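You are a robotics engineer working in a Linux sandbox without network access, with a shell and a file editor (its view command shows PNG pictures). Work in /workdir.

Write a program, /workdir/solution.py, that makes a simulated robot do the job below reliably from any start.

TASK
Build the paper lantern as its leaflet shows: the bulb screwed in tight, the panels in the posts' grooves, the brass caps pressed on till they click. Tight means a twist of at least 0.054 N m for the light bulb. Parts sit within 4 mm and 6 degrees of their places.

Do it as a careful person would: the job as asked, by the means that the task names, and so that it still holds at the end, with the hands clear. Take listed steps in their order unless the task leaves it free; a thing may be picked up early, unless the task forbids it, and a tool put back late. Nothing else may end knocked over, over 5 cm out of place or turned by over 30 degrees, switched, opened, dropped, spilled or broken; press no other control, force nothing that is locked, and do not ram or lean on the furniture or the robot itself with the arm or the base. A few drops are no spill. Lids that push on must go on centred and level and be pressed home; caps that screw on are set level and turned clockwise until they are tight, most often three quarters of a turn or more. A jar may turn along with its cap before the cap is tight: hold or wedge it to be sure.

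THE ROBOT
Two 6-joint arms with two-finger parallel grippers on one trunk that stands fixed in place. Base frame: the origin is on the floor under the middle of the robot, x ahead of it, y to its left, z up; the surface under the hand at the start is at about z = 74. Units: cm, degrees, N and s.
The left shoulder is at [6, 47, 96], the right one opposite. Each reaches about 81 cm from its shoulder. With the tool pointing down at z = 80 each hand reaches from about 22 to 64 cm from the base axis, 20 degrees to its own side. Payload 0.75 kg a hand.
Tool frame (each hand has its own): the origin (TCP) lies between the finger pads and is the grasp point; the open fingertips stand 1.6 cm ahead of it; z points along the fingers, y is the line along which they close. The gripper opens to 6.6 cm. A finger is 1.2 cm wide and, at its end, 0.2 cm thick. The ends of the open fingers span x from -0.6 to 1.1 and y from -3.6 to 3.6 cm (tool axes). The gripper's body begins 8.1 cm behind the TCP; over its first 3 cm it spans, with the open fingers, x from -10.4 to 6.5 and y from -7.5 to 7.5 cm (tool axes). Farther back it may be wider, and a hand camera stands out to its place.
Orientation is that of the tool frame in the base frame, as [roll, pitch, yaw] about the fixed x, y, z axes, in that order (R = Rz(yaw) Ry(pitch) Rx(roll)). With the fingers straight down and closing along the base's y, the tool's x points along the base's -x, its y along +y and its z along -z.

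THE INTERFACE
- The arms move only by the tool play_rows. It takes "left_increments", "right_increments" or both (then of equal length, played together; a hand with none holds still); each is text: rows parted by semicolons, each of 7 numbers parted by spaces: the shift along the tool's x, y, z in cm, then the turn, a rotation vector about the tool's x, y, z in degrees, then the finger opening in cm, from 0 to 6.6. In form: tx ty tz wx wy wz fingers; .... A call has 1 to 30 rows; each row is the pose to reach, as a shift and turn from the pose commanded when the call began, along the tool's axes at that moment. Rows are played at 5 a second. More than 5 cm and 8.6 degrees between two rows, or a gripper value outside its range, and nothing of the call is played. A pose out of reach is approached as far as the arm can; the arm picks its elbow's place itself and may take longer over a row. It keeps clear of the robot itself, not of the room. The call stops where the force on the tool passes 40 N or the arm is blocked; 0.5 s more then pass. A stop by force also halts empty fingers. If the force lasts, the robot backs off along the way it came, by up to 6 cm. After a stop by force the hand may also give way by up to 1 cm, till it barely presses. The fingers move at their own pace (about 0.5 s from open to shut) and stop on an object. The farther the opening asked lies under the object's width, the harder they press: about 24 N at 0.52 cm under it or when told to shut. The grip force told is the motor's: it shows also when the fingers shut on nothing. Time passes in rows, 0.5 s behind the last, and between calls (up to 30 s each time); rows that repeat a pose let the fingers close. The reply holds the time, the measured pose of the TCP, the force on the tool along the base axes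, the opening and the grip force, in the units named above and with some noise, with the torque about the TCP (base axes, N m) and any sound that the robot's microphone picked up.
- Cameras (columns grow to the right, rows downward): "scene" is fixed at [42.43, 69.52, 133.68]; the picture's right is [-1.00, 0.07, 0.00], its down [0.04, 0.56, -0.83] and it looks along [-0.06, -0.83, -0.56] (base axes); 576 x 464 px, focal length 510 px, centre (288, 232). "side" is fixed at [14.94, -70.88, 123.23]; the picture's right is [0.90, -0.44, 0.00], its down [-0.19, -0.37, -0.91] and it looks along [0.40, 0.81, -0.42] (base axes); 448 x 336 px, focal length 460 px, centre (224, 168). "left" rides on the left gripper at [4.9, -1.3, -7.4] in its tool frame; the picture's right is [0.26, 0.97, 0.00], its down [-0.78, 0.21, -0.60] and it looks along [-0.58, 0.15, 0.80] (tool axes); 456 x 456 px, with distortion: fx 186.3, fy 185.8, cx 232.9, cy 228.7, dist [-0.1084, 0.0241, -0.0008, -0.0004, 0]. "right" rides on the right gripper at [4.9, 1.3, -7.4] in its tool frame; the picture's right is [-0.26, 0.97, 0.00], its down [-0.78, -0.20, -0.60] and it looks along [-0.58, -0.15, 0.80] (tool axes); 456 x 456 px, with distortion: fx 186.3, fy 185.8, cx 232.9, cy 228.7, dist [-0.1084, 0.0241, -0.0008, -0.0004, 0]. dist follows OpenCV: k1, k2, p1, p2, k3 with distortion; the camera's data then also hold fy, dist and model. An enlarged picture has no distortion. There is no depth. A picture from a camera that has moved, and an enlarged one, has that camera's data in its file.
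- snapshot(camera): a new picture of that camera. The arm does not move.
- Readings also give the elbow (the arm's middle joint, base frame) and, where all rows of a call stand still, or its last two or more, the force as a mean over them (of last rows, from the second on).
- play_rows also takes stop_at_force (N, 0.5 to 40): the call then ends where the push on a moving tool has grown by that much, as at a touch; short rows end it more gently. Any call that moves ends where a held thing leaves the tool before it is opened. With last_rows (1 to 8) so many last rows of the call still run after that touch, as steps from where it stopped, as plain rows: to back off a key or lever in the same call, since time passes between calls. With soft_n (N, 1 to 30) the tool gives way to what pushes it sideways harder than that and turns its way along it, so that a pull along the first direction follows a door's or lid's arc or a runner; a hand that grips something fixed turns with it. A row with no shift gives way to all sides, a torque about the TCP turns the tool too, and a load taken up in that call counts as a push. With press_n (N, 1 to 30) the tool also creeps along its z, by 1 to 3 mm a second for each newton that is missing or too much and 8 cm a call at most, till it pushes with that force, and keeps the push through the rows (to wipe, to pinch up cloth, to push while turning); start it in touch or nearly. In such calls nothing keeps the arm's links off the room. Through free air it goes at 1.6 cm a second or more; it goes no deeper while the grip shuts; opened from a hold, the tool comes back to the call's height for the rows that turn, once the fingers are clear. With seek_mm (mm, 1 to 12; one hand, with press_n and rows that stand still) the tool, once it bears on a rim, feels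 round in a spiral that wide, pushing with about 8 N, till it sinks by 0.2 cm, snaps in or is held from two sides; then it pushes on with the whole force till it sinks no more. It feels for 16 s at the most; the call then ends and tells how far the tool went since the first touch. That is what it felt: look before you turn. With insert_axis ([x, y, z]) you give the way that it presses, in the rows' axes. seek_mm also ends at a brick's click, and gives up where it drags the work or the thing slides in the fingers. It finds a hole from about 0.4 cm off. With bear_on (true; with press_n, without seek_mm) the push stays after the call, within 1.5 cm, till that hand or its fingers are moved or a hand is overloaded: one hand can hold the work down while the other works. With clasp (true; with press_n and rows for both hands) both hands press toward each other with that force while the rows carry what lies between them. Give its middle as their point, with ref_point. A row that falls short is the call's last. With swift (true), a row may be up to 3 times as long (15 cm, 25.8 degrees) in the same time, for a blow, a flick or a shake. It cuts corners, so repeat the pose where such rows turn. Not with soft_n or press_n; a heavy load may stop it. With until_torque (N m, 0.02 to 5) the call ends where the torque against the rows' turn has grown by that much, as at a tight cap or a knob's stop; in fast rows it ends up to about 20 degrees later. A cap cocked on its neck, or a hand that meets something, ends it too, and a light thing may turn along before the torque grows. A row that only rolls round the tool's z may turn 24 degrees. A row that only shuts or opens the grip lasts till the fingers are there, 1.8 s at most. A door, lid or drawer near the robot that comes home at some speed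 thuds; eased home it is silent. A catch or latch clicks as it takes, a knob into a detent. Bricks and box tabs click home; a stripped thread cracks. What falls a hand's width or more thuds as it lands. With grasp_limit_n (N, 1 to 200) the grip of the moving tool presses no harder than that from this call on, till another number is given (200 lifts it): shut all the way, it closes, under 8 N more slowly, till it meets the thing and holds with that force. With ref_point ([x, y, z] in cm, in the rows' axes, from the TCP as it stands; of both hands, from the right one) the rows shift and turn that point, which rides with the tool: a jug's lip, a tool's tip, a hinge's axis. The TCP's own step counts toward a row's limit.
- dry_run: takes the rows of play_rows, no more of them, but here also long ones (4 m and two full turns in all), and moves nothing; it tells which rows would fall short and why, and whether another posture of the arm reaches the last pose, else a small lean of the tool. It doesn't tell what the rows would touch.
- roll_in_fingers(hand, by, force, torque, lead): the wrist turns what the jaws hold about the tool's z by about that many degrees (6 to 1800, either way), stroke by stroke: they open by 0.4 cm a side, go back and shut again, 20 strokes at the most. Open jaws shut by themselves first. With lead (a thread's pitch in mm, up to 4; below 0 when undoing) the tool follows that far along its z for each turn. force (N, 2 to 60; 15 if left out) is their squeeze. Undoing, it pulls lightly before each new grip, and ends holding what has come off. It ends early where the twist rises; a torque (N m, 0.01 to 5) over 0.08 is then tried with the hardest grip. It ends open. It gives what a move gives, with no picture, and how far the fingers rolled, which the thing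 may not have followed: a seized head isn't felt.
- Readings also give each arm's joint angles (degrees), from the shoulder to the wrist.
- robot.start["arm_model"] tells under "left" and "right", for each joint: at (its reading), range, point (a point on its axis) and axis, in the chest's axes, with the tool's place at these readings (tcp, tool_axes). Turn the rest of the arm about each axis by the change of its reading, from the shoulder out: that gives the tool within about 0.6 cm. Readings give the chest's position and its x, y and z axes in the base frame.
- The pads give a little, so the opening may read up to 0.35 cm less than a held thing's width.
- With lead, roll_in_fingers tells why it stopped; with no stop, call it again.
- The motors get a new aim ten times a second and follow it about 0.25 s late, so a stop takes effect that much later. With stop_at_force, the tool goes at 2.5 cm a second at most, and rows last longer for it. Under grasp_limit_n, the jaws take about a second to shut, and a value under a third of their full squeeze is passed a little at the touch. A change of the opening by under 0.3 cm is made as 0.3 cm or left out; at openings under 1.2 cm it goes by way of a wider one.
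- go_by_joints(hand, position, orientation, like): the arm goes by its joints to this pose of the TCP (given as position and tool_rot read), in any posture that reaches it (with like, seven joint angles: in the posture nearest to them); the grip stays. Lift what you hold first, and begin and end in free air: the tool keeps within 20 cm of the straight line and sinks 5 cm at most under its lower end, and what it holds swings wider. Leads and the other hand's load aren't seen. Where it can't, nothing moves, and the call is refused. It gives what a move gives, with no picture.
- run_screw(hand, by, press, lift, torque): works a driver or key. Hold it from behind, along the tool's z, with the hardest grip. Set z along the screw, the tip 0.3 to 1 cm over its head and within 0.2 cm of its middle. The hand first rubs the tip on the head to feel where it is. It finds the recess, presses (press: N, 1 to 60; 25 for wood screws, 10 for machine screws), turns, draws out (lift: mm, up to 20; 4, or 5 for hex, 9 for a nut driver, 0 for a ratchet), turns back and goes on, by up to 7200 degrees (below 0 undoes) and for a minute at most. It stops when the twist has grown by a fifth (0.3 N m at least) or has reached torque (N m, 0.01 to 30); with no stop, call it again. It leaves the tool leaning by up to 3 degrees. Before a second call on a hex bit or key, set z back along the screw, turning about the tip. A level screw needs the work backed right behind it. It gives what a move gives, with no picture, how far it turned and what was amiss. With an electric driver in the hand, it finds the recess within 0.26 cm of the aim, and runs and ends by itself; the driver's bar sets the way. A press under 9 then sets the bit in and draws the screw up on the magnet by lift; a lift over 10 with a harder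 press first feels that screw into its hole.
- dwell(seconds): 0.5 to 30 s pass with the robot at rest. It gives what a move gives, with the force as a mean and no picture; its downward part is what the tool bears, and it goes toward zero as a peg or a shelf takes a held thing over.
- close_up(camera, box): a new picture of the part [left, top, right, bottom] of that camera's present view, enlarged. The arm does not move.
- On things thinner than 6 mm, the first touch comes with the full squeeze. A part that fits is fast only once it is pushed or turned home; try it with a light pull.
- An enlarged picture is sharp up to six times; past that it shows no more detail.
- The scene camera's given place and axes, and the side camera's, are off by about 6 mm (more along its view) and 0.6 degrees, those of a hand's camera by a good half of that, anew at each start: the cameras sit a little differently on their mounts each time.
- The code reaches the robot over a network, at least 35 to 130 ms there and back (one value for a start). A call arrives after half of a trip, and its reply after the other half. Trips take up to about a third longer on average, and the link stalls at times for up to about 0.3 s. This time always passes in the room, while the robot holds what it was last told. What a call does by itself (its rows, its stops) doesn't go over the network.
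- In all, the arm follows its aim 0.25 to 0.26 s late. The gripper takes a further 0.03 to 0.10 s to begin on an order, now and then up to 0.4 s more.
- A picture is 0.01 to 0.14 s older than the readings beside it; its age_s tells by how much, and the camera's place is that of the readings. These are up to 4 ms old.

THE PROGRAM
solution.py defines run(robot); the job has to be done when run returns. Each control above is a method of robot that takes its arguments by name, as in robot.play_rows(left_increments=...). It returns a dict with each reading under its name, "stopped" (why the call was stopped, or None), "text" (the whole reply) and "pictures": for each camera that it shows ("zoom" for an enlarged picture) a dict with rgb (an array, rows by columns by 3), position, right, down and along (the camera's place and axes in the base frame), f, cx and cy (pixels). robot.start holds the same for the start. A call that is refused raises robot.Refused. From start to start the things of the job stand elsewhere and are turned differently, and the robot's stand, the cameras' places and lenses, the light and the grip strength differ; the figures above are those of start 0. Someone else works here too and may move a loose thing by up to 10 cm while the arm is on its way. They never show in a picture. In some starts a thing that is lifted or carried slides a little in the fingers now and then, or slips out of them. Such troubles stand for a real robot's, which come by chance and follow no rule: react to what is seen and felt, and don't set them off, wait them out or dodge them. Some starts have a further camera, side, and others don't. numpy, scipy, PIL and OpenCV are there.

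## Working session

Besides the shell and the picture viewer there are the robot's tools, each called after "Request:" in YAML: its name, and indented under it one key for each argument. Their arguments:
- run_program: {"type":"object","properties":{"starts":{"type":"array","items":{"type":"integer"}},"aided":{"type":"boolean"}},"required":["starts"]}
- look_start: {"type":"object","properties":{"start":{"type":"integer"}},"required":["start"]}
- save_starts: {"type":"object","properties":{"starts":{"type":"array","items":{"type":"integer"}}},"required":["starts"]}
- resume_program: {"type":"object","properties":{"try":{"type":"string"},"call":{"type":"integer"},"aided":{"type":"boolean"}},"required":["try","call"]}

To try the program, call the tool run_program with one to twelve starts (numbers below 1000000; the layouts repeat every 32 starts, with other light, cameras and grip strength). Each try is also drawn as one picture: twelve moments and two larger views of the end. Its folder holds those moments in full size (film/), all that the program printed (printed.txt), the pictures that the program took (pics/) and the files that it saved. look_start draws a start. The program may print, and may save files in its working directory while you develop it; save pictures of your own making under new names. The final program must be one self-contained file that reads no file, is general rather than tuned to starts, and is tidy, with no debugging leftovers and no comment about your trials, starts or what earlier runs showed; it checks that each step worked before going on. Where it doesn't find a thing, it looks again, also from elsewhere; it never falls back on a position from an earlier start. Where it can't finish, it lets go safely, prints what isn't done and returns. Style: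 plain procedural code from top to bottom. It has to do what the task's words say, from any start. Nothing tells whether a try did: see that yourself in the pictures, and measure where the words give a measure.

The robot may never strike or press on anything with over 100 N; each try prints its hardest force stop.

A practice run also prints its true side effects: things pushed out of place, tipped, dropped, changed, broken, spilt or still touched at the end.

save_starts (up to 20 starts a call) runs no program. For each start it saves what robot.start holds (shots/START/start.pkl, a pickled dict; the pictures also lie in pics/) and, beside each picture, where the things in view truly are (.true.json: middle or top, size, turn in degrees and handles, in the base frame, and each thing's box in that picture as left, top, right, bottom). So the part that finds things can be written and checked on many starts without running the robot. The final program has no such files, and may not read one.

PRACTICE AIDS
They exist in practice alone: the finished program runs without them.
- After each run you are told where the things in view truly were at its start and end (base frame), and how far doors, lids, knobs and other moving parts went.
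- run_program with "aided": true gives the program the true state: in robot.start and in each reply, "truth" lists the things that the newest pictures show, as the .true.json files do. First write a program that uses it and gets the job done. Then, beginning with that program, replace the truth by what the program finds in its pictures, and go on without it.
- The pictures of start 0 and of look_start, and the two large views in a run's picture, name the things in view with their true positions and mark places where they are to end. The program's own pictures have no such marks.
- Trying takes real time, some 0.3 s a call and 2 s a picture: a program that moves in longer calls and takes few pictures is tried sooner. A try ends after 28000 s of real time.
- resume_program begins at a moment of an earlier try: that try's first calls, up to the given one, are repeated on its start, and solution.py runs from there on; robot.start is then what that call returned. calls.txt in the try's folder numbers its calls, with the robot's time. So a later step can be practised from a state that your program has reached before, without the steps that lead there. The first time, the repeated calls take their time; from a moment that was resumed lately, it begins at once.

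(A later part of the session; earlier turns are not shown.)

View /tmp/m.png

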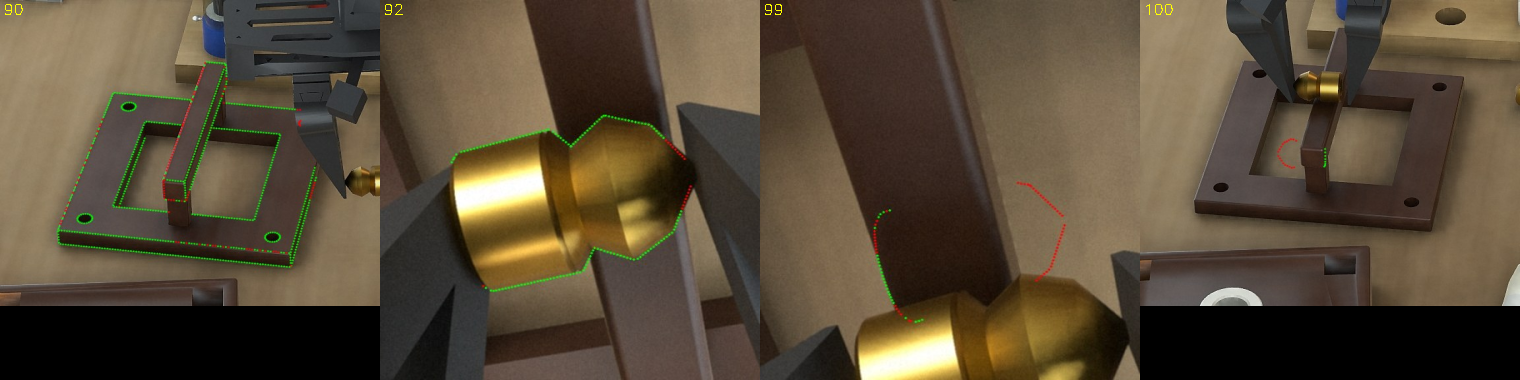

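```bash
cd /workdir; cat src/c_edges.py
```

```text
# ---------------------------------------------------------------- matching a shape to the edges in a picture

BINS = 8
GAMMA = 2.0


def to_pixels(view, points):
    """Pixels of points that are given in the camera's axes."""
    flat = points[..., :2] / np.maximum(points[..., 2:], 0.5)
    if view["dist"] is not None:
        squared = np.minimum((flat ** 2).sum(-1, keepdims=True), 5.0)
        flat = flat * (1 + view["dist"][0] * squared + view["dist"][1] * squared ** 2)
    return flat * view["focal"] + view["centre"]


def inside_picture(view, points, border=3):
    pixels = to_pixels(view, points)
    return (points[..., 2] > 1.5) & ((pixels > border) & (pixels < view["size"] - 1 - border)).all(-1)


def find_edges(view):
    """Adds the picture's edge points, and for each direction the distance to the nearest of them."""
    light = (view["rgb"].astype(np.float32) + 6) ** GAMMA
    grey = light.mean(2)
    layers = [cv2.GaussianBlur(grey, (0, 0), 0.8),
              cv2.GaussianBlur(light[..., 0] - light[..., 1], (0, 0), 1.3) * 1.3,
              cv2.GaussianBlur(light[..., 1] - light[..., 2], (0, 0), 1.3) * 0.7]
    gx = np.array([cv2.Scharr(layer, -1, 1, 0) / 32 for layer in layers])
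    gy = np.array([cv2.Scharr(layer, -1, 0, 1) / 32 for layer in layers])
    xx, yy, xy = (gx * gx).sum(0), (gy * gy).sum(0), (gx * gy).sum(0)
    strength = np.sqrt((xx + yy + np.hypot(xx - yy, 2 * xy)) / 2)
    angle = np.arctan2(2 * xy, xx - yy) / 2
    rows, columns = np.indices(grey.shape, np.float32)
    ahead, behind = (cv2.remap(strength, columns + s * np.cos(angle), rows + s * np.sin(angle), cv2.INTER_LINEAR,
                               borderMode=cv2.BORDER_REPLICATE) for s in (1, -1))
    contrast = strength / (2 * GAMMA * cv2.GaussianBlur(grey, (0, 0), 1.2) ** (1 - 0.5 / GAMMA))
    around = cv2.dilate(contrast, np.ones((7, 7), np.uint8))
    floor = max(0.07, 2.6 * np.percentile(contrast[::3, ::3], 35))
    ridge = (strength >= ahead) & (strength > behind) & (contrast > floor) & (contrast > 0.25 * around)
    _, labels, stats, _ = cv2.connectedComponentsWithStats(ridge.astype(np.uint8))
    ridge &= stats[labels, cv2.CC_STAT_AREA] >= 7
    offset = ((ahead - behind)[ridge] / (2 * (2 * strength - ahead - behind)[ridge] + 1e-6))
    across = angle[ridge]
    view["edge points"] = np.c_[columns[ridge] + offset * np.cos(across), rows[ridge] + offset * np.sin(across)]
    view["edge tree"] = cKDTree(np.c_[view["edge points"], 2.5 * np.cos(2 * across), 2.5 * np.sin(2 * across)])
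    view["edge angle"] = across
    view["distance"] = np.array([
        cv2.distanceTransform((~(ridge & (np.abs(wrap(angle - k * np.pi / BINS, np.pi)) < 19 * DEG))).astype(np.uint8),
                              cv2.DIST_L2, 3) for k in range(BINS)])


def turned_lines(profile, eye):
    """The outline of a body of revolution about z, as seen from the eye."""
    step = np.diff(profile, axis=0)
    normal = unit(np.c_[step[:, 1], -step[:, 0]])
    reach, bearing = np.hypot(eye[0], eye[1]) + 1e-9, heading(eye)
    level = normal[:, 0] * profile[:-1, 0] - normal[:, 1] * (eye[2] - profile[:-1, 1])
    cosine = level / np.where(np.abs(normal[:, 0]) < 1e-6, 1e-9, normal[:, 0] * reach)
    lines, seen = [], []
    for side in (1, -1):
        angle = bearing + side * np.arccos(np.clip(cosine, -1, 1))
        ends = [np.c_[p[:, 0] * np.cos(angle), p[:, 0] * np.sin(angle), p[:, 1]] for p in (profile[:-1], profile[1:])]
        lines.append(np.stack(ends, 1))
        seen.append(np.abs(cosine) < 1)
    angles = np.arange(25) * np.pi / 12
    middle = angles[:-1] + np.pi / 24
    facing = normal[:, :1] * reach * np.cos(middle - bearing) > level[:, None]
    for k in range(1, len(profile) - 1):
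        radius = profile[k, 0] * 1.005
        rim = np.c_[radius * np.cos(angles), radius * np.sin(angles), np.full(25, profile[k, 1])]
        lines.append(np.stack([rim[:-1], rim[1:]], 1))
        convex = normal[k - 1, 0] * normal[k, 1] > normal[k - 1, 1] * normal[k, 0]
        crease = normal[k - 1] @ normal[k] < 0.5
        seen.append(convex & ((facing[k - 1] != facing[k]) | (crease & facing[k])))
    return np.concatenate(lines), np.concatenate(seen)


def shape_lines(shape, eye):
    """All lines of a shape, and which of them face the eye."""
    lines = shape["lines"]
    sight = unit(eye - lines[:, 0])
    seen = np.maximum((sight * lines[:, 2]).sum(1), (sight * lines[:, 3]).sum(1)) > 0.04
    if shape["profile"] is None:
        return lines[:, :2], seen
    more, more_seen = turned_lines(shape["profile"], eye)
    return np.concatenate([lines[:, :2], more]), np.r_[seen, more_seen]


def blocked(points, eye, boxes):
    """Which points lie behind or in one of the boxes (low and high corners), seen from the eye."""
    if len(boxes) == 0 or len(points) == 0:
        return np.zeros(len(points), bool)
    ray = eye - points
    ray = np.where(np.abs(ray) < 1e-9, 1e-9, ray)[:, None]
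    low, high = (boxes[:, 0] - points[:, None]) / ray, (boxes[:, 1] - points[:, None]) / ray
    enter, leave = np.minimum(low, high).max(2), np.maximum(low, high).min(2)
    return ((enter < leave) & (leave > 0) & (enter < 1)).any(1)


def edge_samples(view, shape, pose, screens):
    """Points on the lines of a shape (its pose in the camera's axes) that should show in the picture.

    Screens are the things that may stand in front: each a pose in the shape's axes and its boxes.
    """
    eye = inverse(pose)[:3, 3]
    lines, seen = shape_lines(shape, eye)
    index = np.flatnonzero(seen)
    ends = to_pixels(view, apply(pose, lines[index]))
    length = np.linalg.norm(ends[:, 1] - ends[:, 0], axis=1)
    counts = np.clip(np.round(length / 4), length > 1.2, 400).astype(int)
    line = np.repeat(index, counts)
    part = (np.arange(len(line)) - np.repeat(np.cumsum(counts) - counts, counts) + 0.5) / np.repeat(counts, counts)
    points = lines[line, 0] + part[:, None] * (lines[line, 1] - lines[line, 0])
    keep = inside_picture(view, apply(pose, points))
    points, line = points[keep], line[keep]
    keep = ~blocked(points, eye, shape["solid"] + np.array([[0.06], [-0.06]]))
    if shape["profile"] is not None:
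        radius, height = shape["profile"].T
        probes = points[:, None] + unit(eye - points)[:, None] * np.geomspace(0.15, 12, 24)[:, None]
        limit = np.interp(probes[..., 2], height, radius, left=0, right=0)
        keep &= ~(np.hypot(probes[..., 0], probes[..., 1]) < limit - 0.05).any(1)
    for screen, boxes in screens:
        back = inverse(screen)
        keep &= ~blocked(apply(back, points), apply(back, eye), boxes)
    points, line = points[keep], line[keep]
    return points, unit(lines[line, 1] - lines[line, 0]), line


def sample_motion(view, pose, points, tangents):
    """The samples' pixels, the direction across their lines, and how the pixels move with a twist of the shape."""
    seen = apply(pose, points)
    pixels = to_pixels(view, seen)
    slope = np.stack([to_pixels(view, seen + 1e-3 * pose[:3, k]) - pixels for k in range(3)], 2) * 1e3
    along = unit((slope @ tangents[:, :, None])[..., 0])
    motion = np.concatenate([slope, np.cross(points[:, None], slope)], 2)
    return pixels, np.c_[-along[:, 1], along[:, 0]], motion


def edge_gaps(view, normals, places):
    """For each row of places (the samples' pixels under one guess), the distances to edges that run the same way."""
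    bins = np.round(np.arctan2(normals[:, 1], normals[:, 0]) * BINS / np.pi).astype(int) % BINS
    width, height = view["size"]
    columns, rows = (places[..., 0] + 0.5).astype(np.int32), (places[..., 1] + 0.5).astype(np.int32)
    outside = (columns < 0) | (columns >= width) | (rows < 0) | (rows >= height)
    index = (bins * height + np.clip(rows, 0, height - 1)) * width + np.clip(columns, 0, width - 1)
    return np.where(outside, 50, view["distance"].ravel()[index])


def search_twists(view, pixels, normals, motion, spread, count=4):
    """The few twists, within the spread (a covariance), that lay the samples best on the edges."""
    rng = np.random.default_rng(0)
    pick = np.linspace(0, len(pixels) - 1, min(len(pixels), 140)).astype(int)
    pixels, normals, motion = pixels[pick], normals[pick], motion[pick]
    root = np.linalg.cholesky(spread)
    _, sizes, modes = np.linalg.svd((normals[:, None] @ motion)[:, 0] @ root, full_matrices=False)
    sizes = sizes / np.sqrt(len(pick)) + 1e-6
    basis = root @ modes.T
    moves = (motion @ basis).reshape(-1, 6).T.astype(np.float32)
    scale = 1.5
    while np.prod(np.maximum(1, 3.5 * sizes / scale)) > 3000:
        scale *= 1.15
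    guesses = rng.normal(size=(3000, 6)) * np.where(sizes > 0.4 * scale, 1.3, 0.3)
    guesses[0] = 0
    while True:
        places = pixels + (guesses.astype(np.float32) @ moves).reshape(len(guesses), -1, 2)
        misfits = np.minimum(edge_gaps(view, normals, places) / (1.5 * scale), 1)
        order = np.argsort(misfits.mean(1) + 0.005 * (guesses ** 2).sum(1))[:600]
        best = []
        while len(order) and len(best) < (count if scale < 1.6 else 30):
            best.append(guesses[order[0]])
            order = order[np.linalg.norm((guesses[order] - best[-1]) * sizes, axis=1) > max(scale, 2.0)]
        if scale < 1.6:
            return [basis @ guess for guess in best]
        noise = rng.normal(size=(len(best), 1500 // len(best), 6)) * np.minimum(0.6, 0.45 * scale / sizes)
        noise[:, 0] = 0
        guesses = (np.array(best)[:, None] + noise).reshape(-1, 6)
        scale = max(1.5, scale * 0.62)


def pixels_per_cm(view, pose, points):
    return view["focal"][0] / np.median(apply(pose, points)[:, 2])


def sample_variance(view, pose, samples):
    """The samples of one line share most of their error, so many of them tell little more than a few."""
    points, _, line = samples
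    bias = 0.25 ** 2 + (0.012 * pixels_per_cm(view, pose, points)) ** 2
    return 0.5 ** 2 + bias * np.maximum(np.bincount(line)[line], 6) / 2


def settle_on_edges(view, pose, twist, samples, spread):
    """Refines a twist of the pose. Gives it with the edges' information about it and each sample's misfit."""
    points, tangents, _ = samples
    weight_of_prior, variance = np.linalg.inv(spread), sample_variance(view, pose, samples)
    for gate in np.array([4.0, 3.0, 2.2, 1.8, 1.6, 1.6]) * max(1, pixels_per_cm(view, pose, points) / 50):
        pixels, normals, motion = sample_motion(view, pose @ from_twist(twist), points, tangents)
        across = np.arctan2(normals[:, 1], normals[:, 0])
        match = view["edge tree"].query(np.c_[pixels, 2.5 * np.cos(2 * across), 2.5 * np.sin(2 * across)])[1]
        gap = view["edge points"][match] - pixels
        misfit = (gap * normals).sum(1)
        alike = (np.abs(wrap(view["edge angle"][match] - across, np.pi)) < 28 * DEG) & (np.hypot(*gap.T) < gate + 1)
        agree = alike * np.maximum(1 - (misfit / gate) ** 2, 0) ** 2
        rows = (normals[:, None] @ motion)[:, 0]
        weights = agree / variance
        information = rows.T @ (rows * weights[:, None])
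        twist = twist + np.linalg.solve(information + weight_of_prior,
                                        rows.T @ (weights * misfit) - weight_of_prior @ twist)
    return twist, information, agree, match


def match_shape(view, shape, pose, spread, screens=()):
    """Finds a shape near its expected pose in the camera's axes. Gives None where too little of it is in view."""
    if "distance" not in view:
        find_edges(view)
    samples = edge_samples(view, shape, pose, screens)
    if len(samples[0]) < 16 or len(view["edge points"]) < 16:
        return None
    fits = []
    for twist in search_twists(view, *sample_motion(view, pose, *samples[:2]), spread):
        twist, _, agree, _ = settle_on_edges(view, pose, twist, samples, spread)
        fits.append((agree.mean() - 0.005 * twist @ np.linalg.solve(spread, twist), twist))
    twist = max(fits, key=lambda fit: fit[0])[1]
    back = inverse(from_twist(twist))
    samples = edge_samples(view, shape, pose @ from_twist(twist), [(back @ s, boxes) for s, boxes in screens])
    if len(samples[0]) < 16:
        return None
    twist, information, agree, match = settle_on_edges(view, pose, twist, samples, spread)
    return {"twist": twist, "information": information, "quality": agree.mean(), "count": len(agree),
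            "surprise": twist @ np.linalg.solve(spread, twist), "samples": samples, "agree": agree, "match": match}
```

```bash
cd /workdir; ./vw 046_start119 4 380 438 441 444 449 450 482 486 514 && echo ok
```

```text
ok
```

View /tmp/m.png

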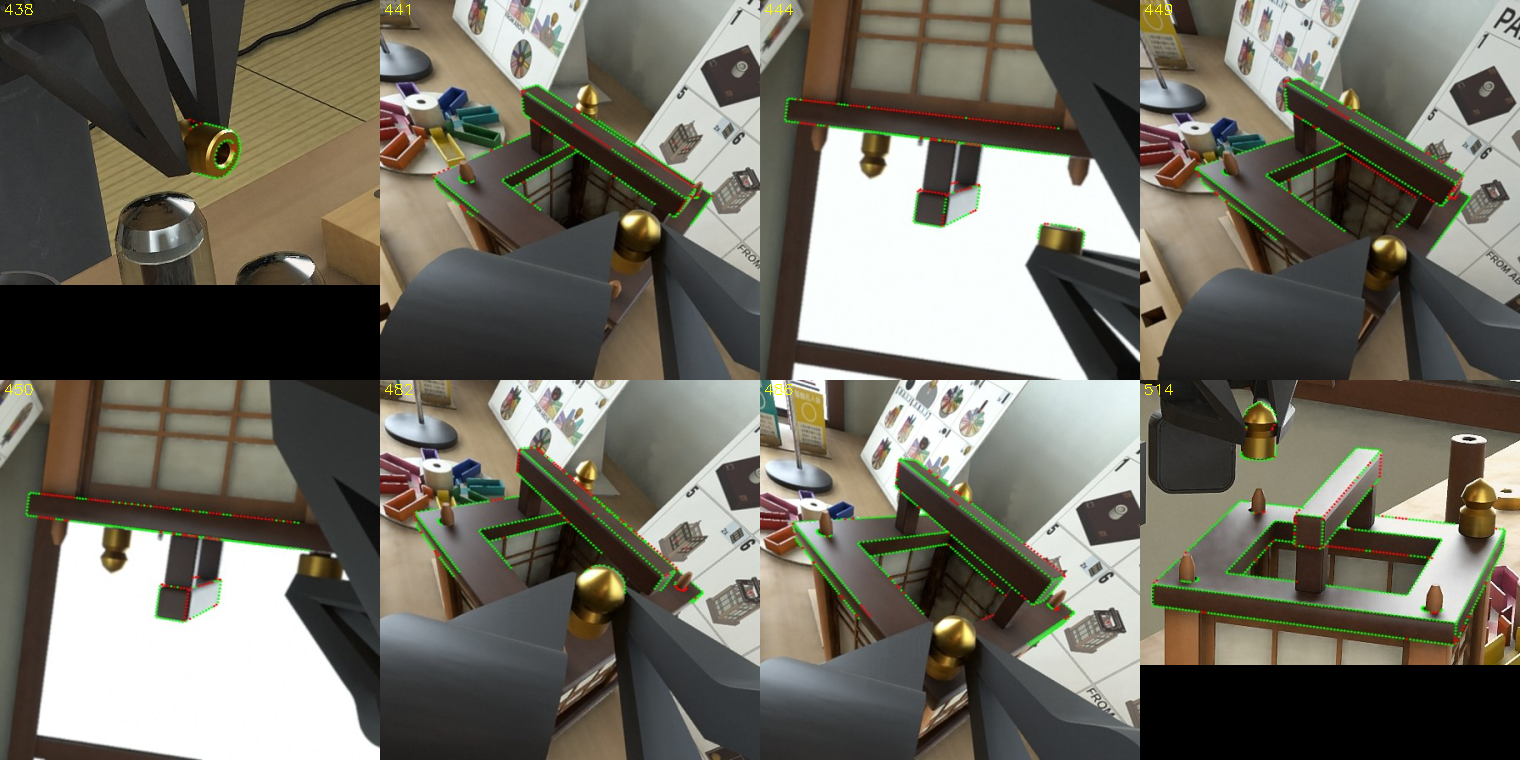

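```bash
cd /workdir; for s in 90 113; do ./lg 046_start$s see | grep -B12 -A3 -E "no longer in the hand|other way round" | cut -c1-170; echo; done | head -70
```

```text
[471 907s]   press tips mm [ 0.3 -0.9  0.6] [24.36 -9.24 94.11] F [0. 0. 0.] read [-1.4  0.  -2.4] w 0.59 0.40
[474 910s]    see 474 side frame q0.76 n586 s3  [-0.05 -0.14 -0.02] [-0.3 -0.1  0.1]
[474 910s]    see 474 side cap 4 q0.75 n45 s1  [-0.01 -0.   -0.17] [ 0.3  0.1 -0. ]
[475 910s]    see 475 scene frame q0.57 n923 s2  [0.03 0.02 0.02] [-0.   0.  -0.1]
[475 910s]    see 475 scene cap 4 q0.82 n48 s9  [0.07 0.06 0.03] [-1.   0.6 -0. ]
[475 910s]   -> cap_gap cap 4 gap mm -0.22 sd 0.019 snaps 1
[475 910s] CHECKPOINT press_caps 11
[475 910s] ===== fit_next cap
[475 910s] pick_up right cap 2 lean 20 az -37 at [-1.    0.    1.34] [ 37.76 -22.83  74.84] yaw 127.7 tilt 89.7
[478 926s]    see 478 right cap 2 q0.58 n171 s1  [-0.06 -0.04  0.06] [ 0.  -0.3 -0.2]
[483 931s]    ends cap 2 turned q0.92
[483 931s]    see 483 right cap 2 q0.92 n175 s9  [-0.03 -0.02  0.65] [-1.  -0.2 -0. ]
[483 931s] !! Trouble: cap 2 lies the other way round in the hand.
[483 931s] put_down right [ 45.29 -17.43  74.97] yaw 0.0 tilt 90.0
[485 938s]    see 485 right cap 2 q0.91 n189 s0  [ 0.01 -0.    0.01] [ 0.1  0.2 -0.2]
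[485 938s]   -> line_up None sd 0.130 mm [ 452.6 -174.3  794.1] deg [ 0.2 90.2 -0.2]
--
[588 1106s]   -> line_up None sd 0.145 mm [522.6  64.2 792.3] deg [-69.1  69.4  70.4]
[590 1109s]   -> hover mm [-1.   1.3 -2.5] deg [-0.   0.2  0.2]
[591 1110s]   -> ease_in mm [ 0.1  1.5 -0.1] deg [-0.3  0.1  0.4] F [-0. -0. -1.] read [-2.9  4.3  3.4]
[591 1110s] let_go left cap 1 [52.41  6.76 75.  ] yaw 90.3 tilt 90.1 lean 41 az -4
[594 1113s]    see 594 left cap 1 q0.82 n166 s1  [ 0.02  0.35 -0.14] [ 2.8 -1.  -0.2]
[594 1113s] pick_up left cap 1 lean 29 az -92 at [-0.97  0.    1.52] [52.24  6.64 74.92] yaw 87.3 tilt 89.0
[597 1121s]    see 597 left cap 1 q0.85 n162 s11  [-0.02 -0.06  0.21] [1.3 0.6 0.2]
[604 1129s]    see 604 left cap 1 q0.86 n103 s0  [-0.01  0.02  0.1 ] [ 0.1 -0.3  0.2]
[604 1129s]   -> line_up None sd 0.127 mm [522.7  68.3 793.5] deg [-65.6  70.7  66.9]
[604 1129s]   -> pick_up width 1.60
[605 1132s]    reply play_rows stopped in row 6 (left hand): the held thing left the tool; the commanded pose is now the measured one
[606 1132s] lose cap 1
[606 1132s] !! Trouble: cap 1 is no longer in the hand.
[607 1132s]    see 607 left cap 1 hidden
[608 1132s]    see 608 scene cap 1 q0.00 n59 s0 REJECTED [0. 0. 0.] [0. 0. 0.]
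[609 1132s]    see 609 left cap 1 hidden

[419 814s]    see 419 scene frame q0.80 n495 s1  [ 0.04 -0.   -0.03] [ 0.5 -0.4  0.1]
[419 814s]   -> line_up base sd 0.070 mm [  1.    0.3 165. ] deg [  0.4   0.2 179.9]
[419 814s] let_go right frame [ 45.38 -14.19  90.5 ] yaw 178.6 tilt 0.2 lean 11 az 0
[422 818s]    see 422 scene base q0.66 n248 s0  [-0.   -0.   -0.01] [-0.  0. -0.]
[422 818s]    see 422 scene frame q0.81 n596 s4  [-0.04  0.03  0.19] [ 0.1 -0.2  0. ]
[422 818s]   -> is_seated frame 0 True mm [ 0.4 -0.3  1.9] deg [  -0.3   -0.2 -180. ]
[422 818s] CHECKPOINT fit_next 10
[422 818s] ===== fit_next cap
[422 818s] pick_up right cap 3 lean 0 az -10 at [-0.   -0.3   2.25] [ 62.41 -41.7   74.05] yaw -60.8 tilt 0.4
[424 828s]    see 424 right cap 3 q0.85 n198 s2  [-0.16  0.01 -0.04] [-0.2  0.1  0.1]
[429 835s]    reply play_rows stopped in row 7 (right hand): the held thing left the tool; the commanded pose is now the measured one
[430 836s] lose cap 3
[430 836s] !! Trouble: cap 3 is no longer in the hand.
[431 836s]    see 431 right cap 3 q0.24 n163 s3 REJECTED [-0.02 -0.19  0.09] [ 0.3 -2.7  0. ]
[432 836s]    see 432 scene cap 3 q0.35 n69 s10 REJECTED [0.38 0.25 0.2 ] [-0.7  2.1  0.1]
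[433 836s]    see 433 right cap 3 q0.27 n155 s5 REJECTED [-0.04 -0.3   0.04] [ 0.3 -2.9  0.2]
```

```bash
cd /workdir; for d in runs/0[2-4]*_start*; do f=$d/printed.txt; [ -f $f ] && grep -h "no longer in the hand" $f | sed -E 's/Trouble: (.*) is no longer.*/\1/' | tr '\n' ',' | sed "s|^|$(basename $d): |;s/$/\n/"; done; ls -d runs/0[2-4]*_start* | wc -l
```

```text
029_start1: bulb,
031_start39: cap 1,
032_start33: bulb,cap 4,
032_start39: frame,
034_start67: cap 4,cap 4,
034_start68: cap 2,
034_start70: cap 2,
035_start68: frame,
035_start69: panel 3,
036_start100: bulb,cap 3,cap 3,
037_start22: cap 4,cap 1,
037_start24: bulb,cap 3,
037_start25: frame,panel 3,
044_start49: frame,
044_start55: panel 3,
044_start58: panel 4,
044_start89: frame,
045_start109: cap 3,
045_start9: frame,
046_start113: cap 3,
046_start90: cap 1,
150
```

```bash
cd /workdir; cat src/b_shapes.py
```

```text
# ---------------------------------------------------------------- the shapes of the parts
# A shape has lines (two ends and the normals of the two faces that meet there), perhaps the profile
# of a turned body, and boxes (low and high corner) that it fills. Each part stands on its z = 0.

CORNERS = np.array([(1, 1), (-1, 1), (-1, -1), (1, -1)])
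PITCH = 5.44
BASE_TOP, HOLE_FLOOR, SOCKET_TOP = 2.8, 0.8, 4.78
POST_SHOULDER, POST_TIP = 15.48, 17.6
PANEL_HALF, PANEL_HEIGHT = 4.9, 13.4
PLATE, HANDLE_LOW, HANDLE_TOP = 1.0, 3.22, 4.63
POST_TOP = HOLE_FLOOR + POST_SHOULDER
KNOB, KNOB_HEIGHT = 0.85, 1.85
SLOTS = {**{f"post {k + 1}": shift(0, y, 0) for k, y in enumerate((-7.8, -2.6, 2.6, 7.8))},
         **{f"panel {k + 1}": flat_pose(x, 4.5, np.pi / 2, 0.4) for k, x in enumerate((12, 16, 20, 24))}}


def outline(points, normal):
    points = np.array(points, float)
    return [(start, end, normal, normal) for start, end in zip(points, np.roll(points, -1, 0))]


def circle(x, y, z, radius, normal=Z):
    angles = np.arange(20) * np.pi / 10
    return outline([(x + 1.008 * radius * np.cos(a), y + 1.008 * radius * np.sin(a), z) for a in angles], normal)


def prism(points, low, high):
    """The edges of an upright prism whose cross-section runs anticlockwise."""
    points = np.c_[points, np.zeros(len(points))]
    ends = np.roll(points, -1, 0)
    normals = unit(np.cross(ends - points, Z))
    lines = []
    for start, end, normal, before in zip(points, ends, normals, np.roll(normals, 1, 0)):
        lines.append((start + high * Z, end + high * Z, normal, Z))
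        lines.append((start + low * Z, end + low * Z, normal, -Z))
        if np.cross(before, normal)[2] > 0:
            lines.append((start + low * Z, start + high * Z, before, normal))
    return lines


def block(x, y, low, high):
    return (-x, -y, low), (x, y, high)


def make_shape(lines, solid, profile=None, more_boxes=()):
    return {"lines": np.array(lines, float).reshape(-1, 4, 3), "solid": np.array(solid, float).reshape(-1, 2, 3),
            "profile": None if profile is None else np.array(profile, float),
            "boxes": np.array(list(solid) + list(more_boxes), float).reshape(-1, 2, 3)}


def base_shape():
    lines = prism(7.0 * CORNERS, 0.035, 2.71) + circle(0, 0, SOCKET_TOP, 0.935)
    for corner in CORNERS:
        lines += outline(np.c_[PITCH * corner + 0.84 * CORNERS, [BASE_TOP] * 4], Z)
    socket = [(1.59, BASE_TOP), (1.59, SOCKET_TOP - 0.05), (0.9, SOCKET_TOP - 0.05)]
    return make_shape(lines, [block(7, 7, 0, BASE_TOP - 0.03)], socket, [block(1.5, 1.5, BASE_TOP, SOCKET_TOP)])


def post_shape(grooved=True):
    """The grooves face the post's own +x and +y."""
    half = [(0.8, -0.8)] + grooved * [(0.8, -0.303), (0.4, -0.303), (0.4, 0.303), (0.8, 0.303)]
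    section = half + [(0.8, 0.8)] + [(y, x) for x, y in half[::-1]] + [(-0.8, -0.8)]
    pin = [(0.355, POST_SHOULDER), (0.355, 17.1), (0.164, POST_TIP), (0, POST_TIP)]
    return make_shape(prism(section, 0, POST_SHOULDER), [block(0.8, 0.8, 0, POST_SHOULDER)], pin,
                      [block(0.33, 0.33, POST_SHOULDER, POST_TIP)])


def panel_shape():
    """The panel's own x runs along its width."""
    lines = prism(CORNERS * (PANEL_HALF, 0.25), 0, PANEL_HEIGHT)
    window = np.array([(4.23 * a, 0, PANEL_HEIGHT / 2 + 6.02 * b) for a, b in CORNERS])
    for start, end in zip(window, np.roll(window, -1, 0)):
        inward = unit(np.cross(end - start, Y))
        lines.append((start, end, inward, inward))
    lines += outline(window + 0.25 * Y, Y) + outline(window - 0.25 * Y, -Y)
    return make_shape(lines, [], None, [block(PANEL_HALF, 0.25, 0, PANEL_HEIGHT)])


def frame_shape():
    """The handle runs along the frame's own x."""
    lines = prism(6.7 * CORNERS, 0, PLATE) + prism(4.125 * CORNERS[::-1], 0, PLATE)
    lines += prism(CORNERS * (5.74, 0.61), HANDLE_LOW, HANDLE_TOP)
    boxes = [block(5.74, 0.61, HANDLE_LOW, HANDLE_TOP)]
    for a, b in CORNERS:
        lines += circle(PITCH * a, PITCH * b, PLATE, 0.425) + circle(PITCH * a, PITCH * b, 0, 0.425, -Z)
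    for low, high in ((4.125, 6.7), (-6.7, -4.125)):
        boxes += [((low, -6.7, 0), (high, 6.7, PLATE)), ((-6.7, low, 0), (6.7, high, PLATE)),
                  ((0.9 * (low + high) / 2 - 0.6, -0.5, PLATE), (0.9 * (low + high) / 2 + 0.6, 0.5, HANDLE_LOW))]
    return make_shape(lines, boxes)


def racks_shape():
    """The racks of the posts and the panels. They are known by the outlines of what stands in them."""
    lines, solid = [], []
    for name, place in SLOTS.items():
        half, top = ((0.8, 0.8), POST_SHOULDER) if "post" in name else ((0.25, PANEL_HALF), PANEL_HEIGHT + 0.4)
        lines += prism(place[:2, 3] + CORNERS * half, 2.2, top)
        solid.append((np.r_[place[:2, 3] - half, 0], np.r_[place[:2, 3] + half, top]))
    wood = [block(2.05, 10.6, 0, 2.2), ((9.9, -1, 0), (26.1, 10, 0.4)), ((10.8, 0.5, 0.4), (25.2, 8.5, 2.5))]
    return dict(make_shape(lines, solid), boxes=np.array(wood))


def cap_shape():
    profile = [(0, 0), (0.76, 0), (0.85, 0.09), (0.85, 1.19), (0.6, 1.39), (0.85, 1.85), (0.62, 2.34), (0.05, 2.71),
               (0, 2.71)]
    return make_shape(circle(0, 0, 0, 0.49, -Z), [], profile, [block(0.8, 0.8, 0, 2.6)])


def bulb_shape():
    profile = [(0, 0), (0.3, 0.07), (0.62, 0.3), (0.78, 0.55), (0.78, 1.76), (1.14, 1.76), (1.29, 2.3), (1.47, 3.63),
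               (1.74, 4.87), (1.74, 5.84), (1.25, 6.9), (0.45, 7.33), (0, 7.38)]
    return make_shape([], [], profile, [block(0.75, 0.75, 0, 1.76), block(1.35, 1.35, 1.76, 3.6),
                                        block(1.65, 1.65, 3.6, 7.2)])


SHAPES = {"base": base_shape(), "post": post_shape(), "panel": panel_shape(), "frame": frame_shape(),
          "cap": cap_shape(), "bulb": bulb_shape(), "racks": racks_shape()}
PLAIN_POST = post_shape(False)
GROOVE_LINE = make_shape([((0.8, 0, 2.5), (0.8, 0, POST_SHOULDER - 0.3), X, X)], [])


def kind_of(name):
    return name.rstrip("0123456789 ")


def shape_of(name):
    return SHAPES[kind_of(name)]


# ---------------------------------------------------------------- the shape of an arm

FINGER_TIP = 1.55
TIPS = np.array([0.3, 0, FINGER_TIP])
HAND_BODY = np.array([((-2.5, -7.5, -11.2), (3.2, 7.5, -8.1)), ((-3, -3, -18), (3.5, 3, -11.2)),
                      ((-10.8, -2.6, -15), (-2.5, 2.6, -9))])
CAMERA_STALK = np.array([((3.2, 0.1, -10), (6.3, 2.5, -6.3))])
ARM_LINKS = {1: [((-2.5, -3.5, 0), (2.5, 3.5, 30)), ((-2.5, -3.5, 27), (9, 3.5, 33))],
             2: [((-2.6, -3.3, 0), (2.6, 3.3, 30))], 4: [((-2.8, -3, -2.5), (2.8, 3, 4))]}


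def mirrored(boxes):
    return np.sort(boxes * (1, -1, 1), axis=1)


def finger_bodies(tool, opening, slices=(0, 0.5, 1.2, 2.4, 4.2, 9.7)):
    """Both fingers as steps: they widen and thicken from the tip back."""
    finger = np.array([((-0.3 - 0.31 * taper, 0, FINGER_TIP - back),
                        (0.9 + 0.34 * taper, 0.2 + 0.33 * taper, FINGER_TIP - front))
                       for front, back, taper in zip(slices, slices[1:], np.minimum(slices[1:], 6.6))])
    return [(tool @ shift(0, opening / 2, 0), finger), (tool @ shift(0, -opening / 2, 0), mirrored(finger))]


def body_boxes(hand):
    return np.concatenate([HAND_BODY, CAMERA_STALK if hand == "right" else mirrored(CAMERA_STALK)])


def arm_bodies(hand, links, opening):
    """The arm as bodies: each a pose with the boxes that it carries."""
    return ([(links[k], np.array(boxes, float)) for k, boxes in ARM_LINKS.items()]
            + [(links[6], body_boxes(hand))] + finger_bodies(links[6], opening))
```

```bash
cd /workdir; for r in 035_start69 044_start55 044_start49 044_start89 045_start9 045_start109 036_start100 035_start68 034_start70; do echo == $r; ./lg $r | grep -v " see " | grep -B5 -A2 "no longer in the hand" | grep -vE "lose|Trouble" | cut -c1-150; done | head -90
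```

```text
== 035_start69
[391 767s] CHECKPOINT fit_next 7
[391 767s] ===== fit_next panel
[391 767s] pick_up left panel 3 lean -40 az -87 at [-1.27  0.   12.91] [55.35 25.23 74.41] yaw 90.5 tilt 1.8
[397 779s]    reply play_rows stopped in row 7 (left hand): the held thing left the tool; the commanded pose is now the measured one
[404 790s]   -> is_at panel 3 False
== 044_start55
[340 659s] CHECKPOINT fit_next 7
[340 659s] ===== fit_next panel
[340 659s] pick_up left panel 3 lean -10 az 80 at [-0.3   0.   13.05] [55.45 40.27 74.38] yaw 90.4 tilt 1.9
[348 672s]    reply play_rows stopped in row 7 (left hand): the held thing left the tool; the commanded pose is now the measured one
[351 673s]   -> is_at panel 3 True
[351 673s] pick_up left panel 3 lean 4 az -152 at [-0.3  0.  13.1] [55.46 41.16 74.6 ] yaw 87.8 tilt 3.7
== 044_start49
[426 733s]   -> is_at cap 1 False
[428 733s]   -> examine scene camera cap 1 [ 62.1  -44.81] True [ 60.6  -44.67  74.85] yaw 3.8 tilt 92.2
[428 733s] pick_up right frame lean 10 az -97 at [-0.3   0.    4.08] [ 48.23 -37.92  74.  ] yaw 82.7 tilt 0.1
[435 748s]    reply play_rows stopped in row 7 (right hand): the held thing left the tool; the commanded pose is now the measured one
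[437 749s]   -> is_at frame True
[441 749s] pick_up right frame lean 10 az 83 at [0.3  0.   4.08] [ 48.03 -38.02  73.98] yaw 83.2 tilt 0.2
== 044_start89
[504 1011s] pick_up right frame lean 20 az 60 at [0.28 0.   4.13] [ 60.72 -18.83  74.02] yaw 60.1 tilt 0.0
[511 1022s]   -> line_up None sd 0.100 mm [ 606.4 -188.2  787. ] deg [-0.   0.1 59.9]
[511 1022s]   -> pick_up width 1.31
[513 1031s]    reply play_rows stopped in row 4 (right hand): the held thing left the tool; the commanded pose is now the measured one
[516 1032s]   -> is_at frame True
[521 1032s] pick_up right frame lean 20 az 61 at [0.28 0.   4.13] [ 60.58 -18.28  73.99] yaw 61.5 tilt 0.1
== 045_start9
[442 774s] pick_up right frame lean 20 az 62 at [0.28 0.   4.13] [ 67.68 -41.75  74.  ] yaw 61.9 tilt 0.1
[451 796s]   -> line_up None sd 0.136 mm [ 680.  -418.   786.3] deg [ 0.2 -0.  61.6]
[451 796s]   -> pick_up width 1.29
[452 799s]    reply play_rows stopped in row 5 (right hand): the held thing left the tool; the commanded pose is now the measured one
[455 799s]   -> is_at frame True
[460 799s] pick_up right frame lean 30 az 68 at [0.26 0.   4.18] [ 67.21 -40.15  73.96] yaw 68.1 tilt 0.2
== 045_start109
[526 926s] pick_up right cap 3 lean 32 az -29 at [-0.97  0.    1.52] [33.13 -2.88 74.91] yaw 150.6 tilt 92.2
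[534 942s]   -> line_up None sd 0.099 mm [330.3 -29.  791.6] deg [-111.1   29.3  111.3]
[534 942s]   -> pick_up width 1.58
[535 948s]    reply play_rows heard: thud, thud | stopped in row 22 (right hand): the held thing left the tool; the commanded pose is now the measured
[542 958s]   -> is_at cap 3 False
[544 958s]   -> examine right camera cap 3 [33.82  1.1 ] True [32.59  1.63 74.85] yaw -20.2 tilt 85.2
== 036_start100
[125 270s] pick_up right bulb lean 19 az -172 at [-0.5   0.    5.24] [30.36 -6.89 74.81] yaw 6.7 tilt 79.1
[134 291s]   -> line_up None sd 0.113 mm [303.5 -69.6 793.3] deg [-6.5 78.8  4.2]
[134 291s]   -> pick_up width 3.38
[135 295s]    reply play_rows stopped in row 12 (right hand): the held thing left the tool; the commanded pose is now the measured one
[140 295s]   -> is_at bulb False
[142 295s]   -> examine right camera bulb [36.25 -5.09] True [32.81 -2.79 74.81] yaw -27.1 tilt 78.2
--
[795 1439s]   -> ease_in mm [-0.8 -0.3 -0.2] deg [-0.1  0.1  0.1] F [-0. -0. -1.] read [-8.  -6.5  6.1]
[795 1439s] let_go right cap 3 [ 45.16 -15.58  74.93] yaw -179.9 tilt 90.1 lean -12 az -178
[798 1443s] pick_up right cap 3 lean 31 az -1 at [-0.97  0.    1.52] [ 45.15 -15.39  74.85] yaw 179.3 tilt 90.7
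[806 1454s]    reply play_rows stopped in row 6 (right hand): the held thing left the tool; the commanded pose is now the measured one
[812 1460s]   -> is_at cap 3 False
[814 1460s]   -> examine right camera cap 3 [ 47.79 -16.6 ] True [ 46.88 -16.25  74.85] yaw -16.2 tilt 90.2
[814 1460s] pick_up right cap 3 lean 20 az 164 at [-1.    0.    1.34] [ 46.88 -16.25  74.85] yaw -16.2 tilt 90.2
[820 1475s]    reply play_rows stopped in row 7 (right hand): the held thing left the tool; the commanded pose is now the measured one
[823 1476s]   -> is_at cap 3 True
[823 1476s] pick_up right cap 3 lean -22 az 162 at [-0.79  0.    1.91] [ 46.54 -16.23  74.87] yaw -19.5 tilt 92.3
== 035_start68
[391 802s] CHECKPOINT fit_next 9
[391 802s] ===== fit_next frame
[396 802s] pick_up right frame lean 50 az -5 at [0.19 0.   4.26] [ 48.35 -16.62  73.99] yaw -4.7 tilt 0.1
[402 816s]    reply play_rows stopped in row 6 (right hand): the held thing left the tool; the commanded pose is now the measured one
[405 817s]   -> is_at frame True
== 034_start70
[591 1116s]   -> ease_in mm [-2.6 -0.6 -2. ] deg [ 0.2  0.5 -0.1] F [-0. -0. -1.] read [ 0.6 -2.   7. ]
[591 1116s] let_go right cap 2 [ 49.97 -17.64  75.2 ] yaw 179.8 tilt 90.5 lean -11 az -177
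[594 1119s] pick_up right cap 2 lean 41 az -1 at [-0.92  0.    1.68] [ 49.95 -17.53  74.94] yaw 178.6 tilt 91.0
[604 1134s]    reply play_rows stopped in row 7 (right hand): the held thing left the tool; the commanded pose is now the measured one
[607 1135s]   -> is_at cap 2 True
[607 1135s] pick_up right cap 2 lean -30 az -4 at [-0.67  0.    2.03] [ 51.19 -17.48  74.92] yaw 177.0 tilt 89.9
```

```bash
cd /workdir; ./lg 035_start69 see | awk '{n=substr($1,2)+0; if((n>=391 && n<=430)) print}' | cut -c1-170 | head -40; tail -3 runs/035_start69/printed.txt; ./vw 035_start69 4 380 $(ls runs/035_start69/views | awk -F. '$1>=392 && $1<=404 && $2=="jpg"{print $1+0}') && echo ok
```

```text
[391 767s]    see 391 left base q0.74 n107 s5  [-0.09 -0.09  0.05] [-0.1 -0.  -0. ]
[391 767s]    see 391 left panel 4 q0.57 n368 s2  [0.01 0.02 0.02] [0.2 0.1 0. ]
[391 767s]   -> is_seated panel 4 1 True mm [0.2 0.3 0.6] deg [ 0.3  0.1 -0.1]
[391 767s] CHECKPOINT fit_next 7
[391 767s] ===== fit_next panel
[391 767s] pick_up left panel 3 lean -40 az -87 at [-1.27  0.   12.91] [55.35 25.23 74.41] yaw 90.5 tilt 1.8
[393 773s]    see 393 left panel 3 q0.61 n366 s2  [-0.02  0.04  0.03] [-0.  -0.  -0.2]
[397 779s]    reply play_rows stopped in row 7 (left hand): the held thing left the tool; the commanded pose is now the measured one
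[398 780s] lose panel 3
[398 780s] !! Trouble: panel 3 is no longer in the hand.
[399 780s]    see 399 scene panel 3 q0.08 n218 s2 REJECTED [ 0.05  0.09 -0.  ] [-0.2  0.   2.1]
[400 780s]    see 400 side panel 3 q0.39 n182 s4 REJECTED [-0.12 -0.08 -0.26] [ 0.6 -0.4  1. ]
[402 786s]    see 402 left panel 3 q0.46 n224 s17  [-0.1   0.46 -0.05] [-5.8 -2.5 -0.8]
[404 790s]    see 404 left panel 3 q0.44 n303 s6  [ 0.   -0.35  0.16] [-0.2  0.2  0.2]
[404 790s]   -> is_at panel 3 False
[404 790s] !! Trouble: panel 3 is not found.
[405 790s]    see 405 left panel 3 q0.41 n291 s7 REJECTED [-0.03  0.21 -0.02] [-4.1 -1.4 -2.2]
[406 790s]    see 406 scene panel 3 q0.13 n238 s2 REJECTED [0.05 0.14 0.  ] [-2.   0.6 -1.1]
[407 790s]    see 407 left panel 3 q0.40 n291 s8 REJECTED [-0.13  0.21  0.05] [-4.1 -0.7 -2.2]
[409 796s]    see 409 left panel 3 q0.38 n256 s11 REJECTED [ 0.04  0.44 -0.08] [-4.3  1.2 -0.4]
[409 796s]   -> is_at panel 3 False
[409 796s] !! Trouble: panel 3 is not found.
[410 796s]    see 410 scene frame q0.78 n984 s0  [-0.01  0.01  0.01] [ 0. -0. -0.]
[411 796s]    see 411 scene cap 1 q0.76 n92 s17  [ 0.25 -0.15 -0.02] [-0.  -0.  -0.2]
[412 796s]    see 412 scene cap 2 q0.68 n107 s0  [-0. -0.  0.] [-0. -0. -0.]
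[413 796s]    see 413 scene cap 4 q0.78 n83 s0  [-0.    0.01  0.  ] [-0.  -0.1 -0. ]
[414 796s]    see 414 left panel 3 q0.33 n258 s10 REJECTED [ 0.05  0.16 -0.04] [-5.6  1.5 -0.5]
[415 796s]    see 415 scene panel 3 q0.07 n235 s0 REJECTED [-0.01 -0.01 -0.  ] [ 0.3 -0.1 -0. ]
[416 796s]    see 416 left panel 3 q0.29 n274 s8 REJECTED [-0.08  0.2  -0.01] [-4.5 -1.4 -1.8]
[418 802s]    see 418 left panel 3 q0.36 n314 s5 REJECTED [-0.1   0.03  0.06] [-3.9 -1.8 -0.2]
[418 802s]   -> is_at panel 3 False
[418 802s] !! Trouble: panel 3 is not found.
[419 802s]    see 419 left panel 3 q0.37 n308 s5 REJECTED [-0.1  -0.    0.03] [-4.  -1.7 -0.1]
[420 802s]    see 420 scene panel 3 q0.04 n231 s0 REJECTED [ 0.01  0.02 -0.  ] [ 0.5 -0.2  0.4]
[421 802s]    see 421 left panel 3 q0.36 n307 s4 REJECTED [-0.09  0.19 -0.04] [-3.2 -1.5 -0. ]
[423 807s]    see 423 left panel 3 q0.21 n435 s4 REJECTED [ 0.18  0.   -0.03] [-1.4  2.8 -1.2]
[423 807s]   -> is_at panel 3 False
[423 807s] !! Trouble: panel 3 is not found.
[424 807s]    see 424 scene frame q0.77 n984 s0  [0.   0.   0.01] [ 0.  0. -0.]
[425 807s]    see 425 scene cap 1 q0.77 n92 s0  [0.02 0.   0.01] [-0.   0.  -0.1]
Trouble: panel 3 is not found.
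Stopped: a step has failed again and again.
Not done: panel, frame, cap.
ok
```

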